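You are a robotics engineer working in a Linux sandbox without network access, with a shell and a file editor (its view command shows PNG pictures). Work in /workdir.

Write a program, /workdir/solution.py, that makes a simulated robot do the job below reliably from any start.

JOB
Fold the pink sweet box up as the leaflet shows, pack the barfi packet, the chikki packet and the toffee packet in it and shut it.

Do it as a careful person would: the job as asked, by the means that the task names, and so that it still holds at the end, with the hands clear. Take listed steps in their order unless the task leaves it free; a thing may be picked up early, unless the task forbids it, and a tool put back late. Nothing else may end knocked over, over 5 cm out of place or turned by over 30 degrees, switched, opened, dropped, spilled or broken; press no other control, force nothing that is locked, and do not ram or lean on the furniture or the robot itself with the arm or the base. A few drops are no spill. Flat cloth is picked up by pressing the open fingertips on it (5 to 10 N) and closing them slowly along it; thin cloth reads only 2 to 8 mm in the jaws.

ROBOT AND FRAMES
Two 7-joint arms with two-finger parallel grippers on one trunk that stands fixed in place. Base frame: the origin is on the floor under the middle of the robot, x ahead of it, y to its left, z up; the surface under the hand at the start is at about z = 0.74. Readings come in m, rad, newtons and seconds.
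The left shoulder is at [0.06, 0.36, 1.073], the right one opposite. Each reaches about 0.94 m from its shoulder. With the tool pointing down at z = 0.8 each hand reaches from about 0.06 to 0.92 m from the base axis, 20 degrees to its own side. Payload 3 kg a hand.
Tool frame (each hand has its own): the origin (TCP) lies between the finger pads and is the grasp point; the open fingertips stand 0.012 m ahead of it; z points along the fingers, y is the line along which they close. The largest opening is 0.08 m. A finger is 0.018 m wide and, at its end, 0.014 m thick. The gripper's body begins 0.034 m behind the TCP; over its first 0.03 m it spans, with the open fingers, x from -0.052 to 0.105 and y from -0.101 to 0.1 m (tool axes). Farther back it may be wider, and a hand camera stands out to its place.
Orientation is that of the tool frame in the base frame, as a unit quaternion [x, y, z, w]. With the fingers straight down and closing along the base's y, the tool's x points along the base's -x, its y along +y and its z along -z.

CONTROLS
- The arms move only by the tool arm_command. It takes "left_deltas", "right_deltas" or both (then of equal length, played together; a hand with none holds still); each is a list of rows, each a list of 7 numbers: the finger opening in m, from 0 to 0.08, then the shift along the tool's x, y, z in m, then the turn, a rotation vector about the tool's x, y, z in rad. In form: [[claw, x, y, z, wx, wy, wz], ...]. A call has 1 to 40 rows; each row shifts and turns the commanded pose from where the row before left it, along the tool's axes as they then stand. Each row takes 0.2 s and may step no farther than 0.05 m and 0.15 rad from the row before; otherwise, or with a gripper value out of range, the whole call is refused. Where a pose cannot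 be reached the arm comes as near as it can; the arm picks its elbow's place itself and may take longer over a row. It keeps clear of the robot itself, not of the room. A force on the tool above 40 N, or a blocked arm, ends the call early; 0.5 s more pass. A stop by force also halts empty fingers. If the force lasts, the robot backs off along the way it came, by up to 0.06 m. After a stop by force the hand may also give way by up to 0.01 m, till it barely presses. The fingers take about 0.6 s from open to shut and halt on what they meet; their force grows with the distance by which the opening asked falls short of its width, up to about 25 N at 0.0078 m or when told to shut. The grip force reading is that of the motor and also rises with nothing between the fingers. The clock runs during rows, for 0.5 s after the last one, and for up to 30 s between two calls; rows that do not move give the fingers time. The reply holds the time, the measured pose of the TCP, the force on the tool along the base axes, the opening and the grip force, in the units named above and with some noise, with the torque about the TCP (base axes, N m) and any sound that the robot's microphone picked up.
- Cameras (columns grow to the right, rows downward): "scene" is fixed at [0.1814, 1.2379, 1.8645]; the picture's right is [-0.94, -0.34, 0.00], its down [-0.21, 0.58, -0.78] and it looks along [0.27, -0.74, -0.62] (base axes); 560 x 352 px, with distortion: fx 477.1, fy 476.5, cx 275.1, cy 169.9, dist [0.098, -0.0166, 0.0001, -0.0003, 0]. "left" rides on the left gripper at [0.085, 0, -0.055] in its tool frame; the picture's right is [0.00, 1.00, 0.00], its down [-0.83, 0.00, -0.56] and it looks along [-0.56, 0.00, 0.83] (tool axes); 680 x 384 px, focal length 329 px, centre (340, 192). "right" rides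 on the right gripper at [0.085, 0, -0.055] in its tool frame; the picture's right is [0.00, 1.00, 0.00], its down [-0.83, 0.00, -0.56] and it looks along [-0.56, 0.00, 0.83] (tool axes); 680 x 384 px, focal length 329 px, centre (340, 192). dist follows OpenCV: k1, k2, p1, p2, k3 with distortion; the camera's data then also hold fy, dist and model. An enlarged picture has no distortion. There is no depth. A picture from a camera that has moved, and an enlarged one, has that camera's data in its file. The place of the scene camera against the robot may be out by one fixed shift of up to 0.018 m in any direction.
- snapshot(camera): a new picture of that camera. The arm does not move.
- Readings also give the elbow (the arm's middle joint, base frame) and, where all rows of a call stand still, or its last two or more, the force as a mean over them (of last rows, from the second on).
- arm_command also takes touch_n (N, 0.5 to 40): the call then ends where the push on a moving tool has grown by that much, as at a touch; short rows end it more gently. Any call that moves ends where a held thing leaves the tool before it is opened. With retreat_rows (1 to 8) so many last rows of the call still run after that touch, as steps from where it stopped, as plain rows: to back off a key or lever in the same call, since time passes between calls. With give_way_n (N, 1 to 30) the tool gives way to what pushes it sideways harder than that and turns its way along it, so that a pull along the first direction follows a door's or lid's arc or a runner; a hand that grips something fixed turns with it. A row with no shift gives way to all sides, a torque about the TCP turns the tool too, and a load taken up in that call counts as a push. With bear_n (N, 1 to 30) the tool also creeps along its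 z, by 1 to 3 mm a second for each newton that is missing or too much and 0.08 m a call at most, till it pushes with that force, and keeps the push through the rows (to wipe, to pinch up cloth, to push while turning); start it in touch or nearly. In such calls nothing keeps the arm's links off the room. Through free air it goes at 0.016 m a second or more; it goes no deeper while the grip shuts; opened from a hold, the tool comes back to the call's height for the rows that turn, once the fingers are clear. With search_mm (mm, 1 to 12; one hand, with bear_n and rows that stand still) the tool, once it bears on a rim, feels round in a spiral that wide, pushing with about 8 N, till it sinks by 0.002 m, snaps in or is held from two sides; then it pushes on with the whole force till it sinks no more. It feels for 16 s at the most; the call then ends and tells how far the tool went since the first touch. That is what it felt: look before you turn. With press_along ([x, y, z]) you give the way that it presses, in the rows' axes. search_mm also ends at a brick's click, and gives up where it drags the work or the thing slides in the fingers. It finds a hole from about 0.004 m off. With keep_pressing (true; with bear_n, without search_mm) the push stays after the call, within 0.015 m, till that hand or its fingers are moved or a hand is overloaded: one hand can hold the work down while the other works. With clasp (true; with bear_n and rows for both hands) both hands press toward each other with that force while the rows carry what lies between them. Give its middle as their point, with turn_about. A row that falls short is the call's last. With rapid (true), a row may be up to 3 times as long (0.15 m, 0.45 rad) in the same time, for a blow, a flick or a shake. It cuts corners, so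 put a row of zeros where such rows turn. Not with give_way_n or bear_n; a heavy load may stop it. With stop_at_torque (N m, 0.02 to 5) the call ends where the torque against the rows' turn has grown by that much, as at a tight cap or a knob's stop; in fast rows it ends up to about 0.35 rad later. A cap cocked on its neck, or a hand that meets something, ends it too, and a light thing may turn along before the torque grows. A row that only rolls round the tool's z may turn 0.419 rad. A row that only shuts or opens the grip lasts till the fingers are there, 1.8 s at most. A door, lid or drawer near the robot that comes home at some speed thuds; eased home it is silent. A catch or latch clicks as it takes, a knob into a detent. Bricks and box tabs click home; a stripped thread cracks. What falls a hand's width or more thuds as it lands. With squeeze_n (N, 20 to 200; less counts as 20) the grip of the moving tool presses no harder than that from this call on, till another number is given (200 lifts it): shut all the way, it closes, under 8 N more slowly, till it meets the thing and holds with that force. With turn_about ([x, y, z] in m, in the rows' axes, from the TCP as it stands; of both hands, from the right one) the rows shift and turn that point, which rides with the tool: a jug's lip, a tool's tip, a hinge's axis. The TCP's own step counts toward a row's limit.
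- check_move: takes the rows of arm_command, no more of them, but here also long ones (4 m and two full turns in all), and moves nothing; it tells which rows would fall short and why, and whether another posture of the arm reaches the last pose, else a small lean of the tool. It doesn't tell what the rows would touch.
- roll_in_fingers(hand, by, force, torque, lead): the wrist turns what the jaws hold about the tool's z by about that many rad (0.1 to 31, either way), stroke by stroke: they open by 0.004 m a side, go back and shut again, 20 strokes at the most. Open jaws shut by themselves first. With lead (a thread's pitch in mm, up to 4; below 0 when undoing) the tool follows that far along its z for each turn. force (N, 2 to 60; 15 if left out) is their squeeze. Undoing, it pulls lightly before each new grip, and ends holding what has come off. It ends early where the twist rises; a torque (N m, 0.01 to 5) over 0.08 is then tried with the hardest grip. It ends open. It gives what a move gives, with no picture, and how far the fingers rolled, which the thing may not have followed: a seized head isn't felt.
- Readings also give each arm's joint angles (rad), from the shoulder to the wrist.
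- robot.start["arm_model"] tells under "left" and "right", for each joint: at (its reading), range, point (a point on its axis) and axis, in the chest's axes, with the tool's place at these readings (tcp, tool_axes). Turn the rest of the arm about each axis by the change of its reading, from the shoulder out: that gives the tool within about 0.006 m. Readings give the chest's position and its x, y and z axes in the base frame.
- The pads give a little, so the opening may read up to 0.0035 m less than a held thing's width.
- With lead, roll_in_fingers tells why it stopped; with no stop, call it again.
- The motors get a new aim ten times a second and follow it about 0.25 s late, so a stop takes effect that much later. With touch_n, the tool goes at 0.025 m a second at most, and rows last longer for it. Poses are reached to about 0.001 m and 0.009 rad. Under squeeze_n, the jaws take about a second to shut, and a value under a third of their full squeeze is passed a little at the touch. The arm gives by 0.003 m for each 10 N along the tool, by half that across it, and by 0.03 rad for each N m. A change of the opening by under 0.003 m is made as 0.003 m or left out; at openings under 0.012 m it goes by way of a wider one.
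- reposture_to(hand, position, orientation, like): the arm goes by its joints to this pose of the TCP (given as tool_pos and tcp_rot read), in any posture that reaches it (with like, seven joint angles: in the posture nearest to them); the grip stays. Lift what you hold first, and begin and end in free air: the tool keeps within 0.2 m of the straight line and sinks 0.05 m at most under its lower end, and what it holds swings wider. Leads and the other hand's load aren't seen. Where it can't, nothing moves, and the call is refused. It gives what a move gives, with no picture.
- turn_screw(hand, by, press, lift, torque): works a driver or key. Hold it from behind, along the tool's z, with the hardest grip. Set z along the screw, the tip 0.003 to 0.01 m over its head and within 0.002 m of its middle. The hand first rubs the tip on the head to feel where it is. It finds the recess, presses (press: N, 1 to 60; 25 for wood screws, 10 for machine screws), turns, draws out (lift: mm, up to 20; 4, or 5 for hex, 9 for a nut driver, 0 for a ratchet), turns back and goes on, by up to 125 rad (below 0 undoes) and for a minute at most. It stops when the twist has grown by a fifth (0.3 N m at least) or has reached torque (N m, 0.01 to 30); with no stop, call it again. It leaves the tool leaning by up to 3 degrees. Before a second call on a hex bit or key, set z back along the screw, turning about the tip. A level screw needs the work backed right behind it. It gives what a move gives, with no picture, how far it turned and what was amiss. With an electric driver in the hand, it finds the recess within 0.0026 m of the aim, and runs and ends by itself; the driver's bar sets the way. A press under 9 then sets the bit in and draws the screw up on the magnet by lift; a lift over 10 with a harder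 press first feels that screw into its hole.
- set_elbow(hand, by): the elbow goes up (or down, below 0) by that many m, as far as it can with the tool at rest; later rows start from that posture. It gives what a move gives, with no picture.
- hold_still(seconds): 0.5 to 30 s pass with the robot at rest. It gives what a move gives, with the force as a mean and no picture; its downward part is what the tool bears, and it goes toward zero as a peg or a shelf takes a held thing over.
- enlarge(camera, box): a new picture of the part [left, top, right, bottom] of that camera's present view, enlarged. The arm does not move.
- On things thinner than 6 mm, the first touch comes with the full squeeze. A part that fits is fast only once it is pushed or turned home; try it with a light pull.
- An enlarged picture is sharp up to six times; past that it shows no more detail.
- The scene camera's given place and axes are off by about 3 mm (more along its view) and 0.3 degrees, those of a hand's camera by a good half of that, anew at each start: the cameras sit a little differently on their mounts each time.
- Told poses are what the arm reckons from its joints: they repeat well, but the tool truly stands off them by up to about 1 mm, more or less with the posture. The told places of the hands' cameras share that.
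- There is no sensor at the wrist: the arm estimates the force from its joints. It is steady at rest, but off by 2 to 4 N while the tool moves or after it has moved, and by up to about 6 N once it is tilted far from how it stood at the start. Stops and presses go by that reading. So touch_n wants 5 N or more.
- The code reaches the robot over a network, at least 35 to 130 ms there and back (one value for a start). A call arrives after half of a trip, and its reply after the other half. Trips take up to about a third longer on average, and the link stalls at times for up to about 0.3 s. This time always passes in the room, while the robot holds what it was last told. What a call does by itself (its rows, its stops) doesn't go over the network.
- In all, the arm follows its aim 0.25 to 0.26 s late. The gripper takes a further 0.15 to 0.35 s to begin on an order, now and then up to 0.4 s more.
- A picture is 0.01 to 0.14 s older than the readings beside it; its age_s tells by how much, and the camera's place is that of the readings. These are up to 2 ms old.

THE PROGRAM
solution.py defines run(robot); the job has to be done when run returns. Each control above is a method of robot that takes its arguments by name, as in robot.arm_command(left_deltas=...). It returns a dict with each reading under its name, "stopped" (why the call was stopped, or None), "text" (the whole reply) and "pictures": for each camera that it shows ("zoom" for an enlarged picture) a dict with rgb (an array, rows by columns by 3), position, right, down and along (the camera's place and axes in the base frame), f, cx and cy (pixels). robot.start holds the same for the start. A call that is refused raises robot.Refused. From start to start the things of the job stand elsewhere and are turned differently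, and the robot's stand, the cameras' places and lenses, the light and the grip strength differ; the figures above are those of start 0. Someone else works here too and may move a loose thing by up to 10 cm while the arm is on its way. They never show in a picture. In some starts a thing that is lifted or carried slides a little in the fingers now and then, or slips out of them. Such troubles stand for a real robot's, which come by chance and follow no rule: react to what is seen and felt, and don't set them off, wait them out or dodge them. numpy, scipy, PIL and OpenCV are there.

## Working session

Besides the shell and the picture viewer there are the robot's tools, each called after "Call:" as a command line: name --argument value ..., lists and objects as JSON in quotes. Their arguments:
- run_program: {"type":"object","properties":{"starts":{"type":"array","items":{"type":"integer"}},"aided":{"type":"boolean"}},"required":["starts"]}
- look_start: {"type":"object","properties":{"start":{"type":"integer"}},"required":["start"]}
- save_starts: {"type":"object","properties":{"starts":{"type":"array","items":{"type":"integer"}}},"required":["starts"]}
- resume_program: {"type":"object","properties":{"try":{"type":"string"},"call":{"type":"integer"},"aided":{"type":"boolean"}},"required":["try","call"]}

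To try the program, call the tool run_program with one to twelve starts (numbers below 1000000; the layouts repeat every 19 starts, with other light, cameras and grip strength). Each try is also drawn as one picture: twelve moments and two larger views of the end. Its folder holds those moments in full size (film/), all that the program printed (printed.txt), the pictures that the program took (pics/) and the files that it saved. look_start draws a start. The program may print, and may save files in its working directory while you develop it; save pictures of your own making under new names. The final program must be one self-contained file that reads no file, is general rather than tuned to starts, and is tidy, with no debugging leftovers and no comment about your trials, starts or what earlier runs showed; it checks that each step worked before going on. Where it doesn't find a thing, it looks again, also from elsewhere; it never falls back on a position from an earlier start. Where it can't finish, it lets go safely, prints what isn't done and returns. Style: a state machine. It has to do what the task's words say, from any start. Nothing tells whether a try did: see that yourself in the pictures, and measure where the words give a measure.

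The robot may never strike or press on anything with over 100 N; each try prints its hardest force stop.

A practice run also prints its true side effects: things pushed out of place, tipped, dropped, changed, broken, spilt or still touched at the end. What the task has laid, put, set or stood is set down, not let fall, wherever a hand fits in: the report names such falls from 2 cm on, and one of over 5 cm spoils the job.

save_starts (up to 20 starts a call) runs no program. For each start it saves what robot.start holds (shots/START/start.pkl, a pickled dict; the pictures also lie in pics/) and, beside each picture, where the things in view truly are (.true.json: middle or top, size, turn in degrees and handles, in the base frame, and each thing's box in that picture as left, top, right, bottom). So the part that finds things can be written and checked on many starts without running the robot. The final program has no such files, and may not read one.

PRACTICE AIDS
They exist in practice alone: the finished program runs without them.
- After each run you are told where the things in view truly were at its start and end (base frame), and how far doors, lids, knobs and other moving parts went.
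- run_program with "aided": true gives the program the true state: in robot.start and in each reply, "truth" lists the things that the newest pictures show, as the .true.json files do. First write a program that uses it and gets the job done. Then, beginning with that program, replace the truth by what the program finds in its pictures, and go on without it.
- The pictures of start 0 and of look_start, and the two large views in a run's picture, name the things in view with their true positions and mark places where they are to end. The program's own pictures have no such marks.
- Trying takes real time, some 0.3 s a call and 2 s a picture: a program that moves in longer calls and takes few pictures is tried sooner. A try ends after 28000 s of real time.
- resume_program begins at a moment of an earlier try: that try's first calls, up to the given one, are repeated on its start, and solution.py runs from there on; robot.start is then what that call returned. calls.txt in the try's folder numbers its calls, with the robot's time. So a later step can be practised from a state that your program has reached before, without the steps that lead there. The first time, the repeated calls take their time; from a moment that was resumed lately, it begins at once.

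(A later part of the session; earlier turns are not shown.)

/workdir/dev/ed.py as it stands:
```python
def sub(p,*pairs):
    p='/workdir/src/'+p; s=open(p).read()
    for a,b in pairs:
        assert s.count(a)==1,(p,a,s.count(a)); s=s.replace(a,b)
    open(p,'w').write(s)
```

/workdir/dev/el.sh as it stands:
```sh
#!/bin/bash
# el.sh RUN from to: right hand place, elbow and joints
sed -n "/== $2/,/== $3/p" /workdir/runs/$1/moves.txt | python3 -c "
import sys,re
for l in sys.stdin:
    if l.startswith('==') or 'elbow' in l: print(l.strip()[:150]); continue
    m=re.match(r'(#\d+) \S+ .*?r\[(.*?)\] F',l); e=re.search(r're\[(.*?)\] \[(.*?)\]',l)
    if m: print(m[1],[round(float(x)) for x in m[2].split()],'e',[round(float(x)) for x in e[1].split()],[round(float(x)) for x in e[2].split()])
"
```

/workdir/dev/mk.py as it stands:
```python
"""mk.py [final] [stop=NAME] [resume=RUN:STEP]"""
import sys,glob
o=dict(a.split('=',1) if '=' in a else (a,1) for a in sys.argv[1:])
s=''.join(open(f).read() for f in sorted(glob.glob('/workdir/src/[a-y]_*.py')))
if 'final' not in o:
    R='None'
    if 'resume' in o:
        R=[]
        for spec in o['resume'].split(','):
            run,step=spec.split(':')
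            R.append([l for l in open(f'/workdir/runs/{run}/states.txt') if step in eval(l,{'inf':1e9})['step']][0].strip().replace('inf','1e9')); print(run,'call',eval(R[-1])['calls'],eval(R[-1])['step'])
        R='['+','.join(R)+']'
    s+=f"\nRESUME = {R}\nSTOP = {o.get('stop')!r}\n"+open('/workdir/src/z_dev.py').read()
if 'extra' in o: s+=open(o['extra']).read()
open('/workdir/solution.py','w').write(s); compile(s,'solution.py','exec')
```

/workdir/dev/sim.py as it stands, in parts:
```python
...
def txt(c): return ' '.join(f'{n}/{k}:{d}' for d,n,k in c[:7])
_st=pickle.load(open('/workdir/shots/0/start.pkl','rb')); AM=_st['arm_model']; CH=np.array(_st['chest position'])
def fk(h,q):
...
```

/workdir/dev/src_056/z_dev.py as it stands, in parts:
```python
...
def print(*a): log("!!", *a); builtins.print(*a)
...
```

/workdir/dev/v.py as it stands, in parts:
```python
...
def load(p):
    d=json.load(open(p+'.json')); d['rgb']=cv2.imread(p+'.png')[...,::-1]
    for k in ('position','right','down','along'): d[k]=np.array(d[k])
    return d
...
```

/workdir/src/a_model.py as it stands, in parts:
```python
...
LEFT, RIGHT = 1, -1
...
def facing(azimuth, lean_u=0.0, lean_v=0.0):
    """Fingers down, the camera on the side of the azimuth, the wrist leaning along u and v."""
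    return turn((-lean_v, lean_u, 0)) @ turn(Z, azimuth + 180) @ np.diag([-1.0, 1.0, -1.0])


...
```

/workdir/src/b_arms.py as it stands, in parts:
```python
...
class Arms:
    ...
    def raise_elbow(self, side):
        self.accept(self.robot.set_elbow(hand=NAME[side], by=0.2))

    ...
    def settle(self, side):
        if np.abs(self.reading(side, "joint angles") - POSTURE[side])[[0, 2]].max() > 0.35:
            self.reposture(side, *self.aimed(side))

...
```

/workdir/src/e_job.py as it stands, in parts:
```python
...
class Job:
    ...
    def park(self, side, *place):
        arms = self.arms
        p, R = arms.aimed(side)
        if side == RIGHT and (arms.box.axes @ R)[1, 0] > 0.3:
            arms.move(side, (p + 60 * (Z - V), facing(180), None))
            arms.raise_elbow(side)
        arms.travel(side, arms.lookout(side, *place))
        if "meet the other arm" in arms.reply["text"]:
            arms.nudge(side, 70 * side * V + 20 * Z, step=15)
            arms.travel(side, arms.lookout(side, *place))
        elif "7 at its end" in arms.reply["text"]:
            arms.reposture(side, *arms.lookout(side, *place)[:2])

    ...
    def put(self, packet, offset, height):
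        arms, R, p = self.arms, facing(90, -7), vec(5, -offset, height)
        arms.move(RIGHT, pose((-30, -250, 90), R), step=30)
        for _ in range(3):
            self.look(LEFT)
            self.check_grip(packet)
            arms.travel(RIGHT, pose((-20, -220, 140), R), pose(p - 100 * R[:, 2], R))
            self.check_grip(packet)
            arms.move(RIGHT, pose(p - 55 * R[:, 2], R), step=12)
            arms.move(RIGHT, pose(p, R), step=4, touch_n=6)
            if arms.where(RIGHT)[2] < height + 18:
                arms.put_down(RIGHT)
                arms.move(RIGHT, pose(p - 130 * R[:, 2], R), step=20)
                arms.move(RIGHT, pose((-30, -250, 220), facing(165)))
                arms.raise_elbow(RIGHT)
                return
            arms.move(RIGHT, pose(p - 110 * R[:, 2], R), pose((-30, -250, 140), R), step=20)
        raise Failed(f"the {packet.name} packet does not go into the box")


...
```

Call:
resume_program --try "056_start21" --call 430 --aided true

```text
start 21: the program ran to its end; ended at 946 s after 135 calls; force stops 1, the hardest at 40 N; side effects: none; picture: runs/059_start21/film.png
truly, at the start (base frame, m): pink sweet box middle [0.531, 0.116, 0.741], turned -90.0 degrees; barfi packet middle [0.737, -0.143, 0.758], turned 172.0 degrees; pink sweet box inside top [0.535, 0.116, 0.743], turned -90.0 degrees; chikki packet middle [0.726, -0.227, 0.758], turned 172.0 degrees; toffee packet middle [0.714, -0.311, 0.758], turned 172.0 degrees; pink sweet box left back ear middle [0.619, 0.23, 0.741], turned to 0.0 degrees (shut 90.0, open 0.0); pink sweet box left lid wing middle [0.708, 0.225, 0.741], turned to 0.0 degrees (shut 90.0, open 0.0); pink sweet box back wall middle [0.621, 0.116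, 0.741], turned to -0.0 degrees (shut 90.0, open 0.0); sweets board middle [0.726, -0.227, 0.745], turned 172.0 degrees; pink sweet box lid middle [0.709, 0.116, 0.741], turned to -0.0 degrees (shut 90.0, open 0.0); pink sweet box left outer wall middle [0.531, 0.245, 0.741], turned to -0.0 degrees (shut 90.0, open 0.0); pink sweet box left wall top middle [0.531, 0.284, 0.741], turned to 0.0 degrees (shut 90.0, open 0.0); pink sweet box tuck flap middle [0.793, 0.117, 0.741], turned to -0.0 degrees (shut 90.0, open 0.0); pink sweet box left inner wall middle [0.531, 0.322, 0.741], turned to 0.0 degrees (shut 90.0, open 0.0); pink sweet box right back ear middle [0.62, 0.002, 0.741], turned to 0.0 degrees (shut 90.0, open 0.0); pink sweet box right lid wing middle [0.709, 0.008, 0.741], turned to 0.0 degrees (shut 90.0, open 0.0)
truly, at the end (base frame, m): pink sweet box right wall top middle [0.556, 0.074, 0.813], turned to 89.4 degrees (shut 90.0, open 0.0); pink sweet box left wall top middle [0.539, 0.253, 0.813], turned to 88.9 degrees (shut 90.0, open 0.0); pink sweet box right lid wing middle [0.557, 0.082, 0.784], turned to 89.2 degrees (shut 90.0, open 0.0); pink sweet box right outer wall middle [0.556, 0.07, 0.777], turned to 89.6 degrees (shut 90.0, open 0.0); pink sweet box left lid wing middle [0.541, 0.245, 0.784], turned to 90.5 degrees (shut 90.0, open 0.0); pink sweet box left outer wall middle [0.538, 0.257, 0.777], turned to 89.6 degrees (shut 90.0, open 0.0); pink sweet box right inner wall middle [0.555, 0.078, 0.778], turned to 90.0 degrees (shut 90.0, open 0.0); pink sweet box left inner wall middle [0.539, 0.25, 0.778], turned to 90.5 degrees (shut 90.0, open 0.0); pink sweet box lid middle [0.547, 0.164, 0.81], turned to 91.4 degrees (shut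 90.0, open 0.0); pink sweet box back wall middle [0.6, 0.169, 0.777], turned to 91.0 degrees (shut 90.0, open 0.0); pink sweet box front wall middle [0.493, 0.158, 0.777], turned to 89.3 degrees (shut 90.0, open 0.0); pink sweet box tuck flap middle [0.496, 0.159, 0.776], turned to 88.2 degrees (shut 90.0, open 0.0); sweets board middle [0.726, -0.227, 0.745], turned 172.0 degrees
truly, parts that move: pink sweet box left back ear turns from 90 (shut) to 0 (open) degrees: 0 at the start, -30.3 to 147 on the way, 89.5 at the end; pink sweet box left lid wing turns from 90 (shut) to 0 (open) degrees: 0 at the start, -1.3 to 154 on the way, 90.5 at the end; pink sweet box back wall turns from 90 (shut) to 0 (open) degrees: -0 at the start, -0 to 148.9 on the way, 91 at the end; pink sweet box lid turns from 90 (shut) to 0 (open) degrees: -0 at the start, -106.5 to 91.4 on the way, 91.4 at the end; pink sweet box left outer wall turns from 90 (shut) to 0 (open) degrees: -0 at the start, -0 to 90.4 on the way, 89.6 at the end; pink sweet box left wall top turns from 90 (shut) to 0 (open) degrees: 0 at the start, 0 to 90.3 on the way, 88.9 at the end; pink sweet box tuck flap turns from 90 (shut) to 0 (open) degrees: -0 at the start, -1.4 to 129.5 on the way, 88.2 at the end; pink sweet box left inner wall turns from 90 (shut) to 0 (open) degrees: 0 at the start, 0 to 107.3 on the way, 90.5 at the end
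The box is packed and shut.
```

```bash
cd /workdir; cut -c1-150 runs/059_start21/log.txt; dev/el.sh 059_start21 "pack the barfi" "tuck" | cut -c1-110 | head -64; grep -n -i "fall\|fell" runs/059_start21/*.txt | head
```

```text
== pack the barfi packet #430 t=715
  fit#438 barfi 1.00 [ 740.4 -141.3  756.7  172.1] (array([ 3.4,  1.7, -9.3]), np.float64(0.1), 0)
  fit#440 barfi 1.00 [ 738.5 -144.2  760.6  172.1] (array([ 1.5, -1.2, -5.4]), np.float64(0.1), 0)
  fit#442 barfi 1.00 [ 740.9 -144.1  762.3  172.2] (array([ 3.9, -1.1, -3.7]), np.float64(0.2), 0)
  look#450l 0.78 at [558.4 165.9] 0.6 true[0.6 0.1] 0.0 B=89 L=-64 rw=93/90 
  look#460l 0.89 at [556.4 166.4] 1.2 true[ 0.6 -0.2] 0.1 B=89 L=-64 rw=93/90 
== pack the chikki packet #462 t=765
  fit#465 chikki 0.97 [ 727.5 -227.5  759.   172.1] (array([ 1.5, -0.5, -7. ]), np.float64(0.1), 0)
  fit#467 chikki 1.00 [ 726.5 -228.2  761.5  172.2] (array([ 0.5, -1.2, -4.5]), np.float64(0.2), 0)
  fit#469 chikki 1.00 [ 727.3 -227.6  763.3  172.2] (array([ 1.3, -0.6, -2.7]), np.float64(0.2), 0)
  look#477l 0.88 at [556.7 166.1] 1.2 true[0.3 0. ] 0.1 B=89 L=-63 rw=94/90 
  look#487l 0.84 at [556.5 166.3] 1.2 true[ 0.5 -0.2] 0.0 B=89 L=-63 rw=94/90 
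== pack the toffee packet #489 t=808
  fit#492 toffee 1.00 [ 715.9 -312.8  758.8  172.1] (array([ 1.9, -1.8, -7.2]), np.float64(0.1), 0)
  fit#494 toffee 1.00 [ 714.4 -312.3  762.4  172.2] (array([ 0.4, -1.3, -3.6]), np.float64(0.2), 0)
  fit#496 toffee 1.00 [ 714.8 -311.9  763.2  172.2] (array([ 0.8, -0.9, -2.8]), np.float64(0.2), 0)
  look#504l 0.86 at [556.4 166.3] 1.2 true[ 0.6 -0.2] 0.0 B=89 L=-63 rw=94/90 
  look#514l 0.84 at [556.2 166.5] 1.3 true[ 0.4 -0.3] -0.3 B=89 L=-63 rw=94/90 
== tuck the flap in #516 t=850
  look#518l 0.86 at [555.9 166.2] 1.2 true[ 0.7 -0. ] -0.3 B=89 L=-63 rw=94/90 
  look#524l 0.83 at [555.9 166.6] 1.3 true[ 0.7 -0.7] -0.2 B=89 L=-63 rw=94/90 
  look#530l 0.79 at [553.5 166.3] 0.8 true[ 1.1 -0.3] 0.2 B=89 L=-63 
  look#543l 0.77 at [549.3 163.5] 5.2 true[-0.2 -0.2] -0.2 B=89 L=21/17 rw=93/89 
   >> #550 stopped in row 3 (left hand): the held thing left the tool; the commanded pose is now the measured one
  look#554l 0.75 at [545.8 163.6] 5.0 true[ 1.8 -0.2] 0.8 B=89 L=62 rw=93/89 
== press the lid shut #554 t=919
  look#556l 0.71 at [545.7 163.6] 5.0 true[ 1.9 -0.2] 0.7 B=89 L=62 rw=93/89 
  look#563l 0.78 at [547.4 163.7] 5.7 true[-0.2 -0.1] -0.2 B=89 L=90 rw=93/89 
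== end #563 t=943
!! The box is packed and shut.
== pack the barfi packet
#431 [-52, -28, 46] e [295, -216, 1247] [25, 44, 24, 103, -20, 31, -33]
#432 [-52, -29, 43] e [296, -215, 1247] [25, 44, 23, 103, -20, 31, -33]
#433 [-52, -29, 181] e [253, -247, 1311] [20, 30, 30, 105, -13, 43, -36]
#434 [-50, -180, 209] e [185, -311, 1370] [1, 11, 36, 127, 3, 39, -58]
#435 [5, -200, 229] e [209, -317, 1360] [-1, 15, 33, 118, 1, 45, -59]
#437 [-30, -406, 318] e [134, -341, 1390] [-7, -1, 20, 118, 3, 77, 12]
#439 [164, -311, 180] e [321, -313, 1263] [5, 40, 17, 81, -9, 66, 31]
#441 [133, -308, 65] e [312, -295, 1270] [12, 38, 7, 108, -28, 23, 50]
#443 [133, -308, 28] e [325, -288, 1249] [14, 43, 5, 106, -29, 20, 52]
#444 [133, -308, 13] e [331, -284, 1239] [14, 45, 4, 105, -30, 19, 52]
#445 [133, -308, 19] e [329, -286, 1243] [14, 44, 4, 105, -30, 19, 52]
#446 [133, -308, 19] e [329, -286, 1243] [14, 44, 5, 105, -30, 19, 52]
#447 [133, -309, 85] e [303, -298, 1282] [12, 36, 8, 108, -27, 25, 49]
#448 [-30, -250, 90] e [207, -241, 1339] [45, 21, -13, 132, 3, 21, 119]
#451 [-7, 44, 139] e [146, -65, 1184] [86, 61, -54, 76, 46, 61, 119]
#452 [-2, 42, 95] e [156, -61, 1164] [84, 64, -51, 75, 47, 58, 118]
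#453 [5, 41, 42] e [170, -58, 1133] [81, 69, -48, 72, 49, 55, 119]
#454 [5, 41, 42] e [170, -58, 1133] [81, 69, -48, 72, 49, 55, 119]
#456 [-11, 42, 171] e [139, -69, 1198] [88, 59, -57, 77, 46, 64, 119]
#457 [-30, -250, 221] e [122, -230, 1366] [96, 17, -68, 125, 21, 50, 30]
#458 elbow right [ 121.9 -230.1 1366.1] [ 128.9 -240.1 1369.1] [1.611, 0.262, -1.11, 2.183, 0.307, 0.862, 0.56
== pack the chikki packet
#464 [-28, -406, 321] e [139, -357, 1390] [85, -3, -71, 117, 1, 77, 14]
#466 [150, -395, 184] e [275, -198, 1257] [51, 46, -52, 89, 39, 71, -2]
#468 [162, -398, 68] e [295, -179, 1209] [49, 55, -46, 93, 47, 54, -7]
#470 [162, -398, 31] e [305, -179, 1189] [47, 58, -43, 92, 48, 51, -7]
#471 [162, -398, 12] e [311, -179, 1179] [46, 60, -42, 91, 49, 50, -7]
#472 [162, -398, 18] e [309, -180, 1183] [46, 59, -42, 91, 49, 50, -7]
#473 [162, -399, 18] e [309, -180, 1183] [46, 59, -42, 91, 49, 50, -7]
#474 [162, -398, 85] e [292, -185, 1222] [49, 52, -45, 94, 44, 54, -5]
#475 [-30, -251, 91] e [107, -107, 1274] [96, 44, -62, 128, 61, 39, 81]
#478 [-7, 0, 136] e [123, -65, 1198] [92, 59, -59, 87, 51, 59, 112]
#479 [-1, 0, 91] e [135, -59, 1176] [89, 63, -55, 85, 53, 56, 111]
#480 [6, 0, 37] e [148, -54, 1144] [86, 68, -52, 82, 56, 53, 111]
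#481 [6, 0, 37] e [148, -54, 1144] [86, 68, -52, 82, 56, 53, 111]
#483 [-10, 0, 166] e [119, -72, 1215] [93, 56, -60, 88, 49, 61, 113]
#484 [-30, -250, 221] e [114, -213, 1359] [100, 21, -72, 125, 26, 52, 26]
#485 elbow right [ 114.2 -213.2 1359.1] [ 141.  -260.  1372.8] [1.424, 0.195, -0.915, 2.183, 0.206, 0.852, 0.6
== pack the toffee packet
#491 [-28, -407, 320] e [137, -352, 1390] [71, -2, -58, 118, 2, 77, 13]
#493 [137, -481, 184] e [278, -238, 1284] [43, 39, -48, 96, 32, 66, -7]
#495 [147, -482, 68] e [306, -220, 1237] [41, 48, -41, 100, 41, 48, -12]
#497 [147, -481, 31] e [317, -216, 1215] [39, 52, -39, 98, 44, 46, -14]
#498 [147, -481, 12] e [323, -217, 1203] [38, 54, -38, 97, 45, 45, -14]
#499 [147, -481, 18] e [321, -217, 1207] [39, 54, -38, 98, 45, 45, -14]
#500 [147, -481, 18] e [321, -217, 1207] [38, 54, -38, 98, 45, 45, -14]
#501 [147, -482, 86] e [300, -223, 1247] [41, 46, -42, 100, 39, 49, -11]
#502 [-29, -250, 90] e [121, -121, 1287] [92, 40, -58, 128, 55, 36, 84]
#505 [-5, 0, 143] e [130, -72, 1211] [89, 56, -56, 87, 47, 57, 113]
#506 [-2, 0, 98] e [140, -66, 1190] [87, 59, -52, 86, 48, 54, 113]
#507 [5, 1, 45] e [156, -60, 1160] [83, 64, -48, 83, 50, 50, 112]
#508 [5, 1, 44] e [156, -60, 1159] [83, 65, -48, 83, 50, 50, 112]
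#510 [-10, 0, 173] e [124, -79, 1227] [91, 53, -57, 88, 45, 59, 114]
#511 [-30, -250, 220] e [126, -234, 1367] [94, 16, -66, 125, 20, 50, 30]
#512 elbow right [ 125.8 -234.  1366.9] [ 135.9 -252.9 1372.2] [1.506, 0.218, -0.998, 2.187, 0.243, 0.85, 0.59
== tuck the flap in
```

```bash
cd /workdir && python3 - <<'P'
exec(open('dev/ed.py').read())
sub('e_job.py',
("""facing(180), None))
            arms.raise_elbow(side)""","""facing(180), None))
            arms.settle(side)"""),
("""                arms.raise_elbow(RIGHT)""","""                arms.settle(RIGHT)"""))
import pickle,numpy as np
from scipy.spatial.transform import Rotation as Ro
m=pickle.load(open('shots/0/start.pkl','rb'))['arm_model']['right']
def fk(q):
    R=np.eye(3);t=np.zeros(3)
    for a,p,ax,qq in zip(m['at'],m['point'],m['axis'],q):
        Q=Ro.from_rotvec(np.array(ax)*(qq-a)).as_matrix(); p=np.array(p); t=R@(p-Q@p)+t; R=R@Q
    return 1000*(R@m['tcp']+t+[0,0,1.073])
a=np.radians([96,17,-68,125,21,50,30]); 
from scipy.optimize import least_squares
def full(q):
    R=np.eye(3)
    for a_,ax,qq in zip(m['at'],m['axis'],q): R=R@Ro.from_rotvec(np.array(ax)*(qq-a_)).as_matrix()
    return np.r_[fk(q),300*Ro.from_matrix(R).as_matrix()[:2].ravel()]
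like=np.array([0.1,0.4,0.6,1.9,0,0.85,-0.9])
b=least_squares(lambda q:np.r_[full(q)-full(a),0.1*(q-like)],like).x
print(np.degrees(b).round())
for k in np.linspace(0,1,6): print(fk(a+(b-a)*k).round())
P
python3 dev/mk.py "resume=056_start21:pack the barfi,056_start33:pack the barfi,056_start28:pack the barfi"; grep -h "elbow right" runs/056_start22/moves.txt | head
```

```text
[  7.   7.  23. 126.  -4.  47.  47.]
[534. -87. 974.]
[529. -93. 944.]
[525. -94. 931.]
[525. -91. 935.]
[528. -88. 951.]
[534. -87. 974.]
056_start21 call 430 pack the barfi packet
056_start33 call 421 pack the barfi packet
056_start28 call 415 pack the barfi packet
#53 elbow right [ 159.  -303.9 1378.9] [ 163.8 -314.1 1379. ] [0.168, 0.106, 0.342, 2.213, 0.171, 0.756, -1.187]
#124 elbow right [ 229.2 -238.  1323.9] [ 258. -275. 1319.] [0.229, 0.483, 0.473, 1.726, -0.096, 0.878, -0.869]
#369 elbow right [ 250. -297. 1331.] [ 250. -297. 1331.] [0.164, 0.415, 0.384, 1.962, -0.002, 0.702, -1.052]
#371 elbow right [ 265.  -348.2 1327.1] [ 257.1 -329.9 1332. ] [-0.079, 0.428, 0.585, 2.07, 0.663, 0.531, -1.686]
#373 elbow right [ 278.9 -371.1 1315. ] [ 255.1 -309.1 1330. ] [0.157, 0.414, 0.248, 2.054, 1.337, 0.801, -2.258]
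#375 elbow right [ 275.9 -326.9 1315. ] [ 277.  -327.1 1314.9] [0.044, 0.487, 0.288, 2.049, 1.529, 1.007, -2.471]
#391 elbow right [ 190.2 -283.  1361.9] [ 209.2 -316.  1360. ] [0.005, 0.26, 0.553, 2.046, 0.017, 0.782, -1.042]
#564 elbow right [ 267.2 -407.  1321.2] [ 209.  -315.  1360.1] [0.012, 0.26, 0.55, 2.047, 0.019, 0.782, -1.047]
```

```bash
cd /workdir && python3 dev/mk.py
```

```text
(no output)
```

Call:
run_program --starts '[38,39,42,44,46,48,49,69,51,54,47,74]' --aided true

```text
start 38: the program ran to its end; ended at 1067 s after 630 calls; force stops 0; side effects: none; picture: runs/060_start38/film.png
truly, at the start (base frame, m): pink sweet box middle [0.569, 0.142, 0.741], turned -101.0 degrees; barfi packet middle [0.665, -0.184, 0.758], turned 156.0 degrees; pink sweet box inside top [0.573, 0.141, 0.743], turned -101.0 degrees; chikki packet middle [0.631, -0.262, 0.758], turned 156.0 degrees; toffee packet middle [0.596, -0.34, 0.758], turned 156.0 degrees; pink sweet box left outer wall middle [0.593, 0.269, 0.741], turned to -0.0 degrees (shut 90.0, open 0.0); pink sweet box left wall top middle [0.6, 0.307, 0.741], turned to 0.0 degrees (shut 90.0, open 0.0); pink sweet box left back ear middle [0.677, 0.238, 0.741], turned to 0.0 degrees (shut 90.0, open 0.0); pink sweet box left inner wall middle [0.607, 0.345, 0.741], turned to 0.0 degrees (shut 90.0, open 0.0); pink sweet box left front ear middle [0.504, 0.27, 0.741], turned to -0.0 degrees (shut 90.0, open 0.0); sweets board middle [0.631, -0.262, 0.745], turned 156.0 degrees; pink sweet box back wall middle [0.657, 0.125, 0.741], turned to -0.0 degrees (shut 90.0, open 0.0); pink sweet box front wall middle [0.481, 0.158, 0.741], turned to 0.0 degrees (shut 90.0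, open 0.0); pink sweet box left lid wing middle [0.763, 0.216, 0.741], turned to 0.0 degrees (shut 90.0, open 0.0); pink sweet box lid middle [0.743, 0.109, 0.741], turned to -0.0 degrees (shut 90.0, open 0.0); pink sweet box right inner wall middle [0.531, -0.061, 0.741], turned to 0.0 degrees (shut 90.0, open 0.0)
truly, at the end (base frame, m): pink sweet box left wall top middle [0.541, 0.256, 0.813], turned to 89.5 degrees (shut 90.0, open 0.0); pink sweet box right wall top middle [0.552, 0.076, 0.813], turned to 89.8 degrees (shut 90.0, open 0.0); pink sweet box right lid wing middle [0.553, 0.084, 0.784], turned to 89.2 degrees (shut 90.0, open 0.0); pink sweet box left lid wing middle [0.544, 0.248, 0.784], turned to 90.8 degrees (shut 90.0, open 0.0); pink sweet box right outer wall middle [0.552, 0.073, 0.777], turned to 89.6 degrees (shut 90.0, open 0.0); pink sweet box left outer wall middle [0.541, 0.259, 0.777], turned to 89.6 degrees (shut 90.0, open 0.0); pink sweet box left inner wall middle [0.541, 0.252, 0.778], turned to 89.9 degrees (shut 90.0, open 0.0); pink sweet box right inner wall middle [0.552, 0.08, 0.778], turned to 89.6 degrees (shut 90.0, open 0.0); pink sweet box lid middle [0.547, 0.166, 0.81], turned to 91.5 degrees (shut 90.0, open 0.0); pink sweet box back wall middle [0.6, 0.169, 0.777], turned to 91.0 degrees (shut 90.0, open 0.0); pink sweet box front wall middle [0.492, 0.163, 0.777], turned to 89.3 degrees (shut 90.0, open 0.0); pink sweet box tuck flap middle [0.495, 0.163, 0.776], turned to 88.1 degrees (shut 90.0, open 0.0); sweets board middle [0.631, -0.262, 0.745], turned 156.0 degrees
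truly, parts that move: pink sweet box left outer wall turns from 90 (shut) to 0 (open) degrees: -0 at the start, -0 to 90.4 on the way, 89.6 at the end; pink sweet box left wall top turns from 90 (shut) to 0 (open) degrees: 0 at the start, 0 to 99.2 on the way, 89.5 at the end; pink sweet box left back ear turns from 90 (shut) to 0 (open) degrees: 0 at the start, -29.4 to 148.6 on the way, 89.5 at the end; pink sweet box left inner wall turns from 90 (shut) to 0 (open) degrees: 0 at the start, 0 to 109.1 on the way, 89.9 at the end; pink sweet box left front ear turns from 90 (shut) to 0 (open) degrees: -0 at the start, -8 to 148.9 on the way, 89.5 at the end; pink sweet box back wall turns from 90 (shut) to 0 (open) degrees: -0 at the start, -0 to 148.7 on the way, 91 at the end; pink sweet box front wall turns from 90 (shut) to 0 (open) degrees: 0 at the start, 0 to 140.3 on the way, 89.3 at the end; pink sweet box left lid wing turns from 90 (shut) to 0 (open) degrees: 0 at the start, -1.4 to 154.5 on the way, 90.8 at the end
pack the barfi packet: a move was stopped: stopped in row 4 (right hand): the held thing left the tool; the commanded pose is now the measured one
pack the barfi packet: a move was stopped: stopped in row 10 (right hand): the held thing left the tool; the commanded pose is now the measured one
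pack the chikki packet: a move was stopped: stopped in row 4 (right hand): the held thing left the tool; the commanded pose is now the measured one
The box is packed and shut.

start 39: the program ran to its end; ended at 943 s after 557 calls; force stops 0; side effects: none; picture: runs/060_start39/film.png
truly, at the start (base frame, m): pink sweet box middle [0.513, 0.113, 0.741], turned -117.0 degrees; barfi packet middle [0.475, -0.241, 0.758], turned -129.0 degrees; pink sweet box inside top [0.517, 0.112, 0.743], turned -117.0 degrees; chikki packet middle [0.541, -0.295, 0.758], turned -129.0 degrees; toffee packet middle [0.607, -0.348, 0.758], turned -129.0 degrees; sweets board middle [0.541, -0.295, 0.745], turned -129.0 degrees; pink sweet box front wall middle [0.434, 0.154, 0.741], turned to 0.0 degrees (shut 90.0, open 0.0); pink sweet box left outer wall middle [0.572, 0.228, 0.741], turned to -0.0 degrees (shut 90.0, open 0.0); pink sweet box back wall middle [0.593, 0.073, 0.741], turned to -0.0 degrees (shut 90.0, open 0.0); pink sweet box left front ear middle [0.486, 0.255, 0.741], turned to -0.0 degrees (shut 90.0, open 0.0); pink sweet box left back ear middle [0.643, 0.175, 0.741], turned to 0.0 degrees (shut 90.0, open 0.0); pink sweet box left wall top middle [0.589, 0.263, 0.741], turned to 0.0 degrees (shut 90.0, open 0.0); pink sweet box right outer wall middle [0.455, -0.002, 0.741], turned to -0.0 degrees (shut 90.0, open 0.0); pink sweet box right front ear middle [0.383, 0.052, 0.741], turned to -0.0 degrees (shut 90.0, open 0.0); pink sweet box right back ear middle [0.54, -0.028, 0.741], turned to 0.0 degrees (shut 90.0, open 0.0); pink sweet box left inner wall middle [0.606, 0.297, 0.741], turned to 0.0 degrees (shut 90.0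, open 0.0)
truly, at the end (base frame, m): pink sweet box right wall top middle [0.549, 0.072, 0.813], turned to 88.5 degrees (shut 90.0, open 0.0); pink sweet box left wall top middle [0.541, 0.253, 0.813], turned to 90.2 degrees (shut 90.0, open 0.0); pink sweet box right lid wing middle [0.551, 0.08, 0.785], turned to 89.2 degrees (shut 90.0, open 0.0); pink sweet box right outer wall middle [0.55, 0.069, 0.777], turned to 89.6 degrees (shut 90.0, open 0.0); pink sweet box left lid wing middle [0.543, 0.244, 0.785], turned to 90.0 degrees (shut 90.0, open 0.0); pink sweet box left outer wall middle [0.541, 0.256, 0.777], turned to 89.6 degrees (shut 90.0, open 0.0); pink sweet box right inner wall middle [0.549, 0.076, 0.778], turned to 90.9 degrees (shut 90.0, open 0.0); pink sweet box left inner wall middle [0.542, 0.249, 0.778], turned to 89.2 degrees (shut 90.0, open 0.0); pink sweet box lid middle [0.546, 0.162, 0.811], turned to 90.7 degrees (shut 90.0, open 0.0); pink sweet box back wall middle [0.599, 0.165, 0.777], turned to 91.0 degrees (shut 90.0, open 0.0); pink sweet box tuck flap middle [0.494, 0.16, 0.777], turned to 89.0 degrees (shut 90.0, open 0.0); pink sweet box front wall middle [0.491, 0.16, 0.777], turned to 89.3 degrees (shut 90.0, open 0.0); sweets board middle [0.541, -0.295, 0.745], turned -129.0 degrees; sweet box leaflet middle [0.895, 0.166, 0.873], turned -78.0 degrees
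truly, parts that move: pink sweet box front wall turns from 90 (shut) to 0 (open) degrees: 0 at the start, 0 to 139.6 on the way, 89.3 at the end; pink sweet box left outer wall turns from 90 (shut) to 0 (open) degrees: -0 at the start, -0 to 90.4 on the way, 89.6 at the end; pink sweet box back wall turns from 90 (shut) to 0 (open) degrees: -0 at the start, -0 to 148.8 on the way, 91 at the end; pink sweet box left front ear turns from 90 (shut) to 0 (open) degrees: -0 at the start, -6.7 to 146.8 on the way, 89.5 at the end; pink sweet box left back ear turns from 90 (shut) to 0 (open) degrees: 0 at the start, -29.8 to 146.7 on the way, 89.5 at the end; pink sweet box left wall top turns from 90 (shut) to 0 (open) degrees: 0 at the start, 0 to 99.3 on the way, 90.2 at the end; pink sweet box right outer wall turns from 90 (shut) to 0 (open) degrees: -0 at the start, -0.2 to 90.4 on the way, 89.6 at the end; pink sweet box right front ear turns from 90 (shut) to 0 (open) degrees: -0 at the start, -1 to 148.9 on the way, 89.5 at the end
The box is packed and shut.

start 42: the program ran to its end; ended at 913 s after 550 calls; force stops 0; side effects: none; picture: runs/060_start42/film.png
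truly, at the start (base frame, m): pink sweet box middle [0.425, 0.073, 0.741], turned -80.0 degrees; barfi packet middle [0.611, -0.385, 0.758], turned 11.0 degrees; pink sweet box inside top [0.429, 0.074, 0.743], turned -80.0 degrees; chikki packet middle [0.595, -0.302, 0.758], turned 11.0 degrees; toffee packet middle [0.579, -0.218, 0.758], turned 11.0 degrees; sweet box leaflet middle [0.84, 0.086, 0.873], turned -91.0 degrees; pink sweet box lid middle [0.6, 0.104, 0.741], turned to -0.0 degrees (shut 90.0, open 0.0); pink sweet box tuck flap middle [0.683, 0.119, 0.741], turned to -0.0 degrees (shut 90.0, open 0.0); pink sweet box left lid wing middle [0.58, 0.211, 0.741], turned to 0.0 degrees (shut 90.0, open 0.0); sweets board middle [0.595, -0.302, 0.745], turned 11.0 degrees; pink sweet box back wall middle [0.513, 0.089, 0.741], turned to -0.0 degrees (shut 90.0, open 0.0); pink sweet box right lid wing middle [0.618, -0.002, 0.741], turned to 0.0 degrees (shut 90.0, open 0.0); pink sweet box left back ear middle [0.492, 0.201, 0.741], turned to 0.0 degrees (shut 90.0, open 0.0); pink sweet box right back ear middle [0.532, -0.023, 0.741], turned to 0.0 degrees (shut 90.0, open 0.0); pink sweet box left outer wall middle [0.402, 0.2, 0.741], turned to -0.0 degrees (shut 90.0, open 0.0); pink sweet box left wall top middle [0.395, 0.239, 0.741], turned to 0.0 degrees (shut 90.0, open 0.0)
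truly, at the end (base frame, m): pink sweet box right wall top middle [0.519, 0.072, 0.813], turned to 89.5 degrees (shut 90.0, open 0.0); pink sweet box left wall top middle [0.504, 0.251, 0.813], turned to 89.6 degrees (shut 90.0, open 0.0); pink sweet box right lid wing middle [0.52, 0.08, 0.784], turned to 89.2 degrees (shut 90.0, open 0.0); pink sweet box right outer wall middle [0.519, 0.068, 0.777], turned to 89.6 degrees (shut 90.0, open 0.0); pink sweet box left lid wing middle [0.506, 0.243, 0.784], turned to 90.7 degrees (shut 90.0, open 0.0); pink sweet box left outer wall middle [0.503, 0.255, 0.777], turned to 89.6 degrees (shut 90.0, open 0.0); pink sweet box right inner wall middle [0.519, 0.075, 0.778], turned to 89.9 degrees (shut 90.0, open 0.0); pink sweet box left inner wall middle [0.504, 0.248, 0.778], turned to 89.8 degrees (shut 90.0, open 0.0); pink sweet box lid middle [0.512, 0.162, 0.81], turned to 91.3 degrees (shut 90.0, open 0.0); pink sweet box back wall middle [0.564, 0.166, 0.777], turned to 91.0 degrees (shut 90.0, open 0.0); pink sweet box front wall middle [0.457, 0.157, 0.777], turned to 89.3 degrees (shut 90.0, open 0.0); sweets board middle [0.595, -0.302, 0.745], turned 11.0 degrees; sweet box leaflet middle [0.84, 0.086, 0.873], turned -91.0 degrees
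truly, parts that move: pink sweet box lid turns from 90 (shut) to 0 (open) degrees: -0 at the start, -107.4 to 91.3 on the way, 91.3 at the end; pink sweet box tuck flap turns from 90 (shut) to 0 (open) degrees: -0 at the start, -1.6 to 129.7 on the way, 88.3 at the end; pink sweet box left lid wing turns from 90 (shut) to 0 (open) degrees: 0 at the start, -1.2 to 154.3 on the way, 90.7 at the end; pink sweet box back wall turns from 90 (shut) to 0 (open) degrees: -0 at the start, -0 to 149.5 on the way, 91 at the end; pink sweet box right lid wing turns from 90 (shut) to 0 (open) degrees: 0 at the start, -1.3 to 153.5 on the way, 89.2 at the end; pink sweet box left back ear turns from 90 (shut) to 0 (open) degrees: 0 at the start, -32.5 to 147.4 on the way, 89.5 at the end; pink sweet box right back ear turns from 90 (shut) to 0 (open) degrees: 0 at the start, -32.5 to 144.4 on the way, 89.5 at the end; pink sweet box left outer wall turns from 90 (shut) to 0 (open) degrees: -0 at the start, -0 to 90.4 on the way, 89.6 at the end
The box is packed and shut.

start 44: the program ran to its end; ended at 893 s after 539 calls; force stops 0; side effects: none; picture: runs/060_start44/film.png
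truly, at the start (base frame, m): pink sweet box middle [0.612, 0.23, 0.741], turned -43.0 degrees; barfi packet middle [0.692, -0.379, 0.758], turned 15.0 degrees; pink sweet box inside top [0.615, 0.233, 0.743], turned -43.0 degrees; chikki packet middle [0.67, -0.297, 0.758], turned 15.0 degrees; toffee packet middle [0.648, -0.215, 0.758], turned 15.0 degrees; pink sweet box back wall middle [0.674, 0.295, 0.741], turned to -0.0 degrees (shut 90.0, open 0.0); pink sweet box right outer wall middle [0.706, 0.141, 0.741], turned to -0.0 degrees (shut 90.0, open 0.0); pink sweet box right back ear middle [0.756, 0.216, 0.741], turned to 0.0 degrees (shut 90.0, open 0.0); pink sweet box front wall middle [0.551, 0.165, 0.741], turned to 0.0 degrees (shut 90.0, open 0.0); pink sweet box right front ear middle [0.635, 0.088, 0.741], turned to -0.0 degrees (shut 90.0, open 0.0); pink sweet box right wall top middle [0.734, 0.114, 0.741], turned to 0.0 degrees (shut 90.0, open 0.0); pink sweet box left back ear middle [0.59, 0.372, 0.741], turned to 0.0 degrees (shut 90.0, open 0.0); pink sweet box left outer wall middle [0.519, 0.319, 0.741], turned to -0.0 degrees (shut 90.0, open 0.0); pink sweet box lid middle [0.734, 0.359, 0.741], turned to -0.0 degrees (shut 90.0, open 0.0); pink sweet box right lid wing middle [0.813, 0.284, 0.741], turned to 0.0 degrees (shut 90.0, open 0.0); pink sweet box left front ear middle [0.469, 0.244, 0.741], turned to -0.0 degrees (shut 90.0, open 0.0)
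truly, at the end (base frame, m): pink sweet box right wall top middle [0.55, 0.068, 0.813], turned to 89.3 degrees (shut 90.0, open 0.0); pink sweet box left wall top middle [0.535, 0.248, 0.813], turned to 90.0 degrees (shut 90.0, open 0.0); pink sweet box right outer wall middle [0.551, 0.065, 0.777], turned to 89.6 degrees (shut 90.0, open 0.0); pink sweet box right lid wing middle [0.552, 0.077, 0.784], turned to 91.4 degrees (shut 90.0, open 0.0); pink sweet box left lid wing middle [0.538, 0.24, 0.784], turned to 89.2 degrees (shut 90.0, open 0.0); pink sweet box left outer wall middle [0.535, 0.251, 0.777], turned to 89.6 degrees (shut 90.0, open 0.0); pink sweet box right inner wall middle [0.55, 0.072, 0.778], turned to 90.1 degrees (shut 90.0, open 0.0); pink sweet box left inner wall middle [0.536, 0.244, 0.778], turned to 89.4 degrees (shut 90.0, open 0.0); pink sweet box lid middle [0.543, 0.158, 0.81], turned to 91.5 degrees (shut 90.0, open 0.0); pink sweet box back wall middle [0.596, 0.162, 0.777], turned to 91.0 degrees (shut 90.0, open 0.0); pink sweet box front wall middle [0.489, 0.153, 0.777], turned to 89.3 degrees (shut 90.0, open 0.0); pink sweet box tuck flap middle [0.492, 0.154, 0.776], turned to 88.1 degrees (shut 90.0, open 0.0); sweets board middle [0.67, -0.297, 0.745], turned 15.0 degrees; sweet box leaflet middle [0.97, 0.044, 0.873], turned -105.0 degrees
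truly, parts that move: pink sweet box back wall turns from 90 (shut) to 0 (open) degrees: -0 at the start, -0 to 148.3 on the way, 91 at the end; pink sweet box right outer wall turns from 90 (shut) to 0 (open) degrees: -0 at the start, -0 to 90.4 on the way, 89.6 at the end; pink sweet box right back ear turns from 90 (shut) to 0 (open) degrees: 0 at the start, -27.8 to 148.8 on the way, 89.5 at the end; pink sweet box front wall turns from 90 (shut) to 0 (open) degrees: 0 at the start, 0 to 141.9 on the way, 89.3 at the end; pink sweet box right front ear turns from 90 (shut) to 0 (open) degrees: -0 at the start, -11.3 to 149.7 on the way, 89.5 at the end; pink sweet box right wall top turns from 90 (shut) to 0 (open) degrees: 0 at the start, -0.3 to 99.4 on the way, 89.3 at the end; pink sweet box left back ear turns from 90 (shut) to 0 (open) degrees: 0 at the start, -27.8 to 145.9 on the way, 89.5 at the end; pink sweet box left outer wall turns from 90 (shut) to 0 (open) degrees: -0 at the start, -0 to 90.4 on the way, 89.6 at the end
The box is packed and shut.

start 46: the program ran to its end; ended at 990 s after 578 calls; force stops 0; side effects: none; picture: runs/060_start46/film.png
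truly, at the start (base frame, m): pink sweet box middle [0.537, -0.013, 0.741], turned -97.0 degrees; barfi packet middle [0.653, -0.377, 0.758], turned -83.0 degrees; pink sweet box inside top [0.541, -0.014, 0.743], turned -97.0 degrees; chikki packet middle [0.738, -0.366, 0.758], turned -83.0 degrees; toffee packet middle [0.822, -0.355, 0.758], turned -83.0 degrees; pink sweet box left front ear middle [0.463, 0.11, 0.741], turned to -0.0 degrees (shut 90.0, open 0.0); pink sweet box front wall middle [0.448, -0.003, 0.741], turned to -0.0 degrees (shut 90.0, open 0.0); pink sweet box left outer wall middle [0.552, 0.115, 0.741], turned to -0.0 degrees (shut 90.0, open 0.0); pink sweet box left wall top middle [0.556, 0.154, 0.741], turned to 0.0 degrees (shut 90.0, open 0.0); pink sweet box left inner wall middle [0.561, 0.191, 0.741], turned to 0.0 degrees (shut 90.0, open 0.0); pink sweet box left back ear middle [0.638, 0.09, 0.741], turned to 0.0 degrees (shut 90.0, open 0.0); pink sweet box back wall middle [0.626, -0.024, 0.741], turned to -0.0 degrees (shut 90.0, open 0.0); pink sweet box right front ear middle [0.436, -0.116, 0.741], turned to -0.0 degrees (shut 90.0, open 0.0); pink sweet box right outer wall middle [0.522, -0.141, 0.741], turned to -0.0 degrees (shut 90.0, open 0.0); pink sweet box right back ear middle [0.611, -0.137, 0.741], turned to 0.0 degrees (shut 90.0, open 0.0); pink sweet box left lid wing middle [0.725, 0.074, 0.741], turned to 0.0 degrees (shut 90.0, open 0.0)
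truly, at the end (base frame, m): pink sweet box right wall top middle [0.546, 0.072, 0.813], turned to 89.7 degrees (shut 90.0, open 0.0); pink sweet box left wall top middle [0.543, 0.252, 0.813], turned to 90.2 degrees (shut 90.0, open 0.0); pink sweet box right lid wing middle [0.548, 0.08, 0.784], turned to 90.0 degrees (shut 90.0, open 0.0); pink sweet box right outer wall middle [0.546, 0.068, 0.777], turned to 89.6 degrees (shut 90.0, open 0.0); pink sweet box left lid wing middle [0.545, 0.244, 0.784], turned to 89.6 degrees (shut 90.0, open 0.0); pink sweet box left outer wall middle [0.543, 0.255, 0.777], turned to 89.6 degrees (shut 90.0, open 0.0); pink sweet box right inner wall middle [0.546, 0.075, 0.778], turned to 89.7 degrees (shut 90.0, open 0.0); pink sweet box left inner wall middle [0.543, 0.248, 0.778], turned to 89.2 degrees (shut 90.0, open 0.0); pink sweet box lid middle [0.545, 0.162, 0.81], turned to 91.5 degrees (shut 90.0, open 0.0); pink sweet box back wall middle [0.598, 0.163, 0.777], turned to 91.1 degrees (shut 90.0, open 0.0); pink sweet box front wall middle [0.49, 0.161, 0.777], turned to 89.3 degrees (shut 90.0, open 0.0); sweets board middle [0.738, -0.366, 0.745], turned -83.0 degrees
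truly, parts that move: pink sweet box left front ear turns from 90 (shut) to 0 (open) degrees: -0 at the start, -8.2 to 146 on the way, 89.5 at the end; pink sweet box front wall turns from 90 (shut) to 0 (open) degrees: -0 at the start, -0 to 140.4 on the way, 89.3 at the end; pink sweet box left outer wall turns from 90 (shut) to 0 (open) degrees: -0 at the start, -0 to 90.4 on the way, 89.6 at the end; pink sweet box left wall top turns from 90 (shut) to 0 (open) degrees: 0 at the start, 0 to 99.3 on the way, 90.2 at the end; pink sweet box left inner wall turns from 90 (shut) to 0 (open) degrees: 0 at the start, 0 to 109.7 on the way, 89.2 at the end; pink sweet box left back ear turns from 90 (shut) to 0 (open) degrees: 0 at the start, -29.4 to 146.5 on the way, 89.5 at the end; pink sweet box back wall turns from 90 (shut) to 0 (open) degrees: -0 at the start, -0 to 148.7 on the way, 91.1 at the end; pink sweet box right front ear turns from 90 (shut) to 0 (open) degrees: -0 at the start, -1.1 to 149.3 on the way, 89.5 at the end
pack the toffee packet: the toffee packet has been moved
The box is packed and shut.

start 48: the program ran to its end; ended at 867 s after 525 calls; force stops 0; side effects: none; picture: runs/060_start48/film.png
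truly, at the start (base frame, m): pink sweet box middle [0.524, 0.172, 0.741], turned -88.0 degrees; barfi packet middle [0.546, -0.348, 0.758], turned -38.0 degrees; pink sweet box inside top [0.528, 0.172, 0.743], turned -88.0 degrees; chikki packet middle [0.598, -0.281, 0.758], turned -38.0 degrees; toffee packet middle [0.65, -0.214, 0.758], turned -38.0 degrees; pink sweet box left back ear middle [0.608, 0.289, 0.741], turned to 0.0 degrees (shut 90.0, open 0.0); pink sweet box left lid wing middle [0.698, 0.286, 0.741], turned to 0.0 degrees (shut 90.0, open 0.0); pink sweet box back wall middle [0.614, 0.175, 0.741], turned to -0.0 degrees (shut 90.0, open 0.0); pink sweet box lid middle [0.702, 0.178, 0.741], turned to -0.0 degrees (shut 90.0, open 0.0); pink sweet box left outer wall middle [0.52, 0.301, 0.741], turned to -0.0 degrees (shut 90.0, open 0.0); pink sweet box left wall top middle [0.519, 0.339, 0.741], turned to 0.0 degrees (shut 90.0, open 0.0); pink sweet box tuck flap middle [0.786, 0.181, 0.741], turned to -0.0 degrees (shut 90.0, open 0.0); pink sweet box left inner wall middle [0.517, 0.378, 0.741], turned to 0.0 degrees (shut 90.0, open 0.0); pink sweet box right back ear middle [0.616, 0.061, 0.741], turned to 0.0 degrees (shut 90.0, open 0.0); pink sweet box right lid wing middle [0.705, 0.07, 0.741], turned to 0.0 degrees (shut 90.0, open 0.0); pink sweet box left front ear middle [0.432, 0.282, 0.741], turned to -0.0 degrees (shut 90.0, open 0.0)
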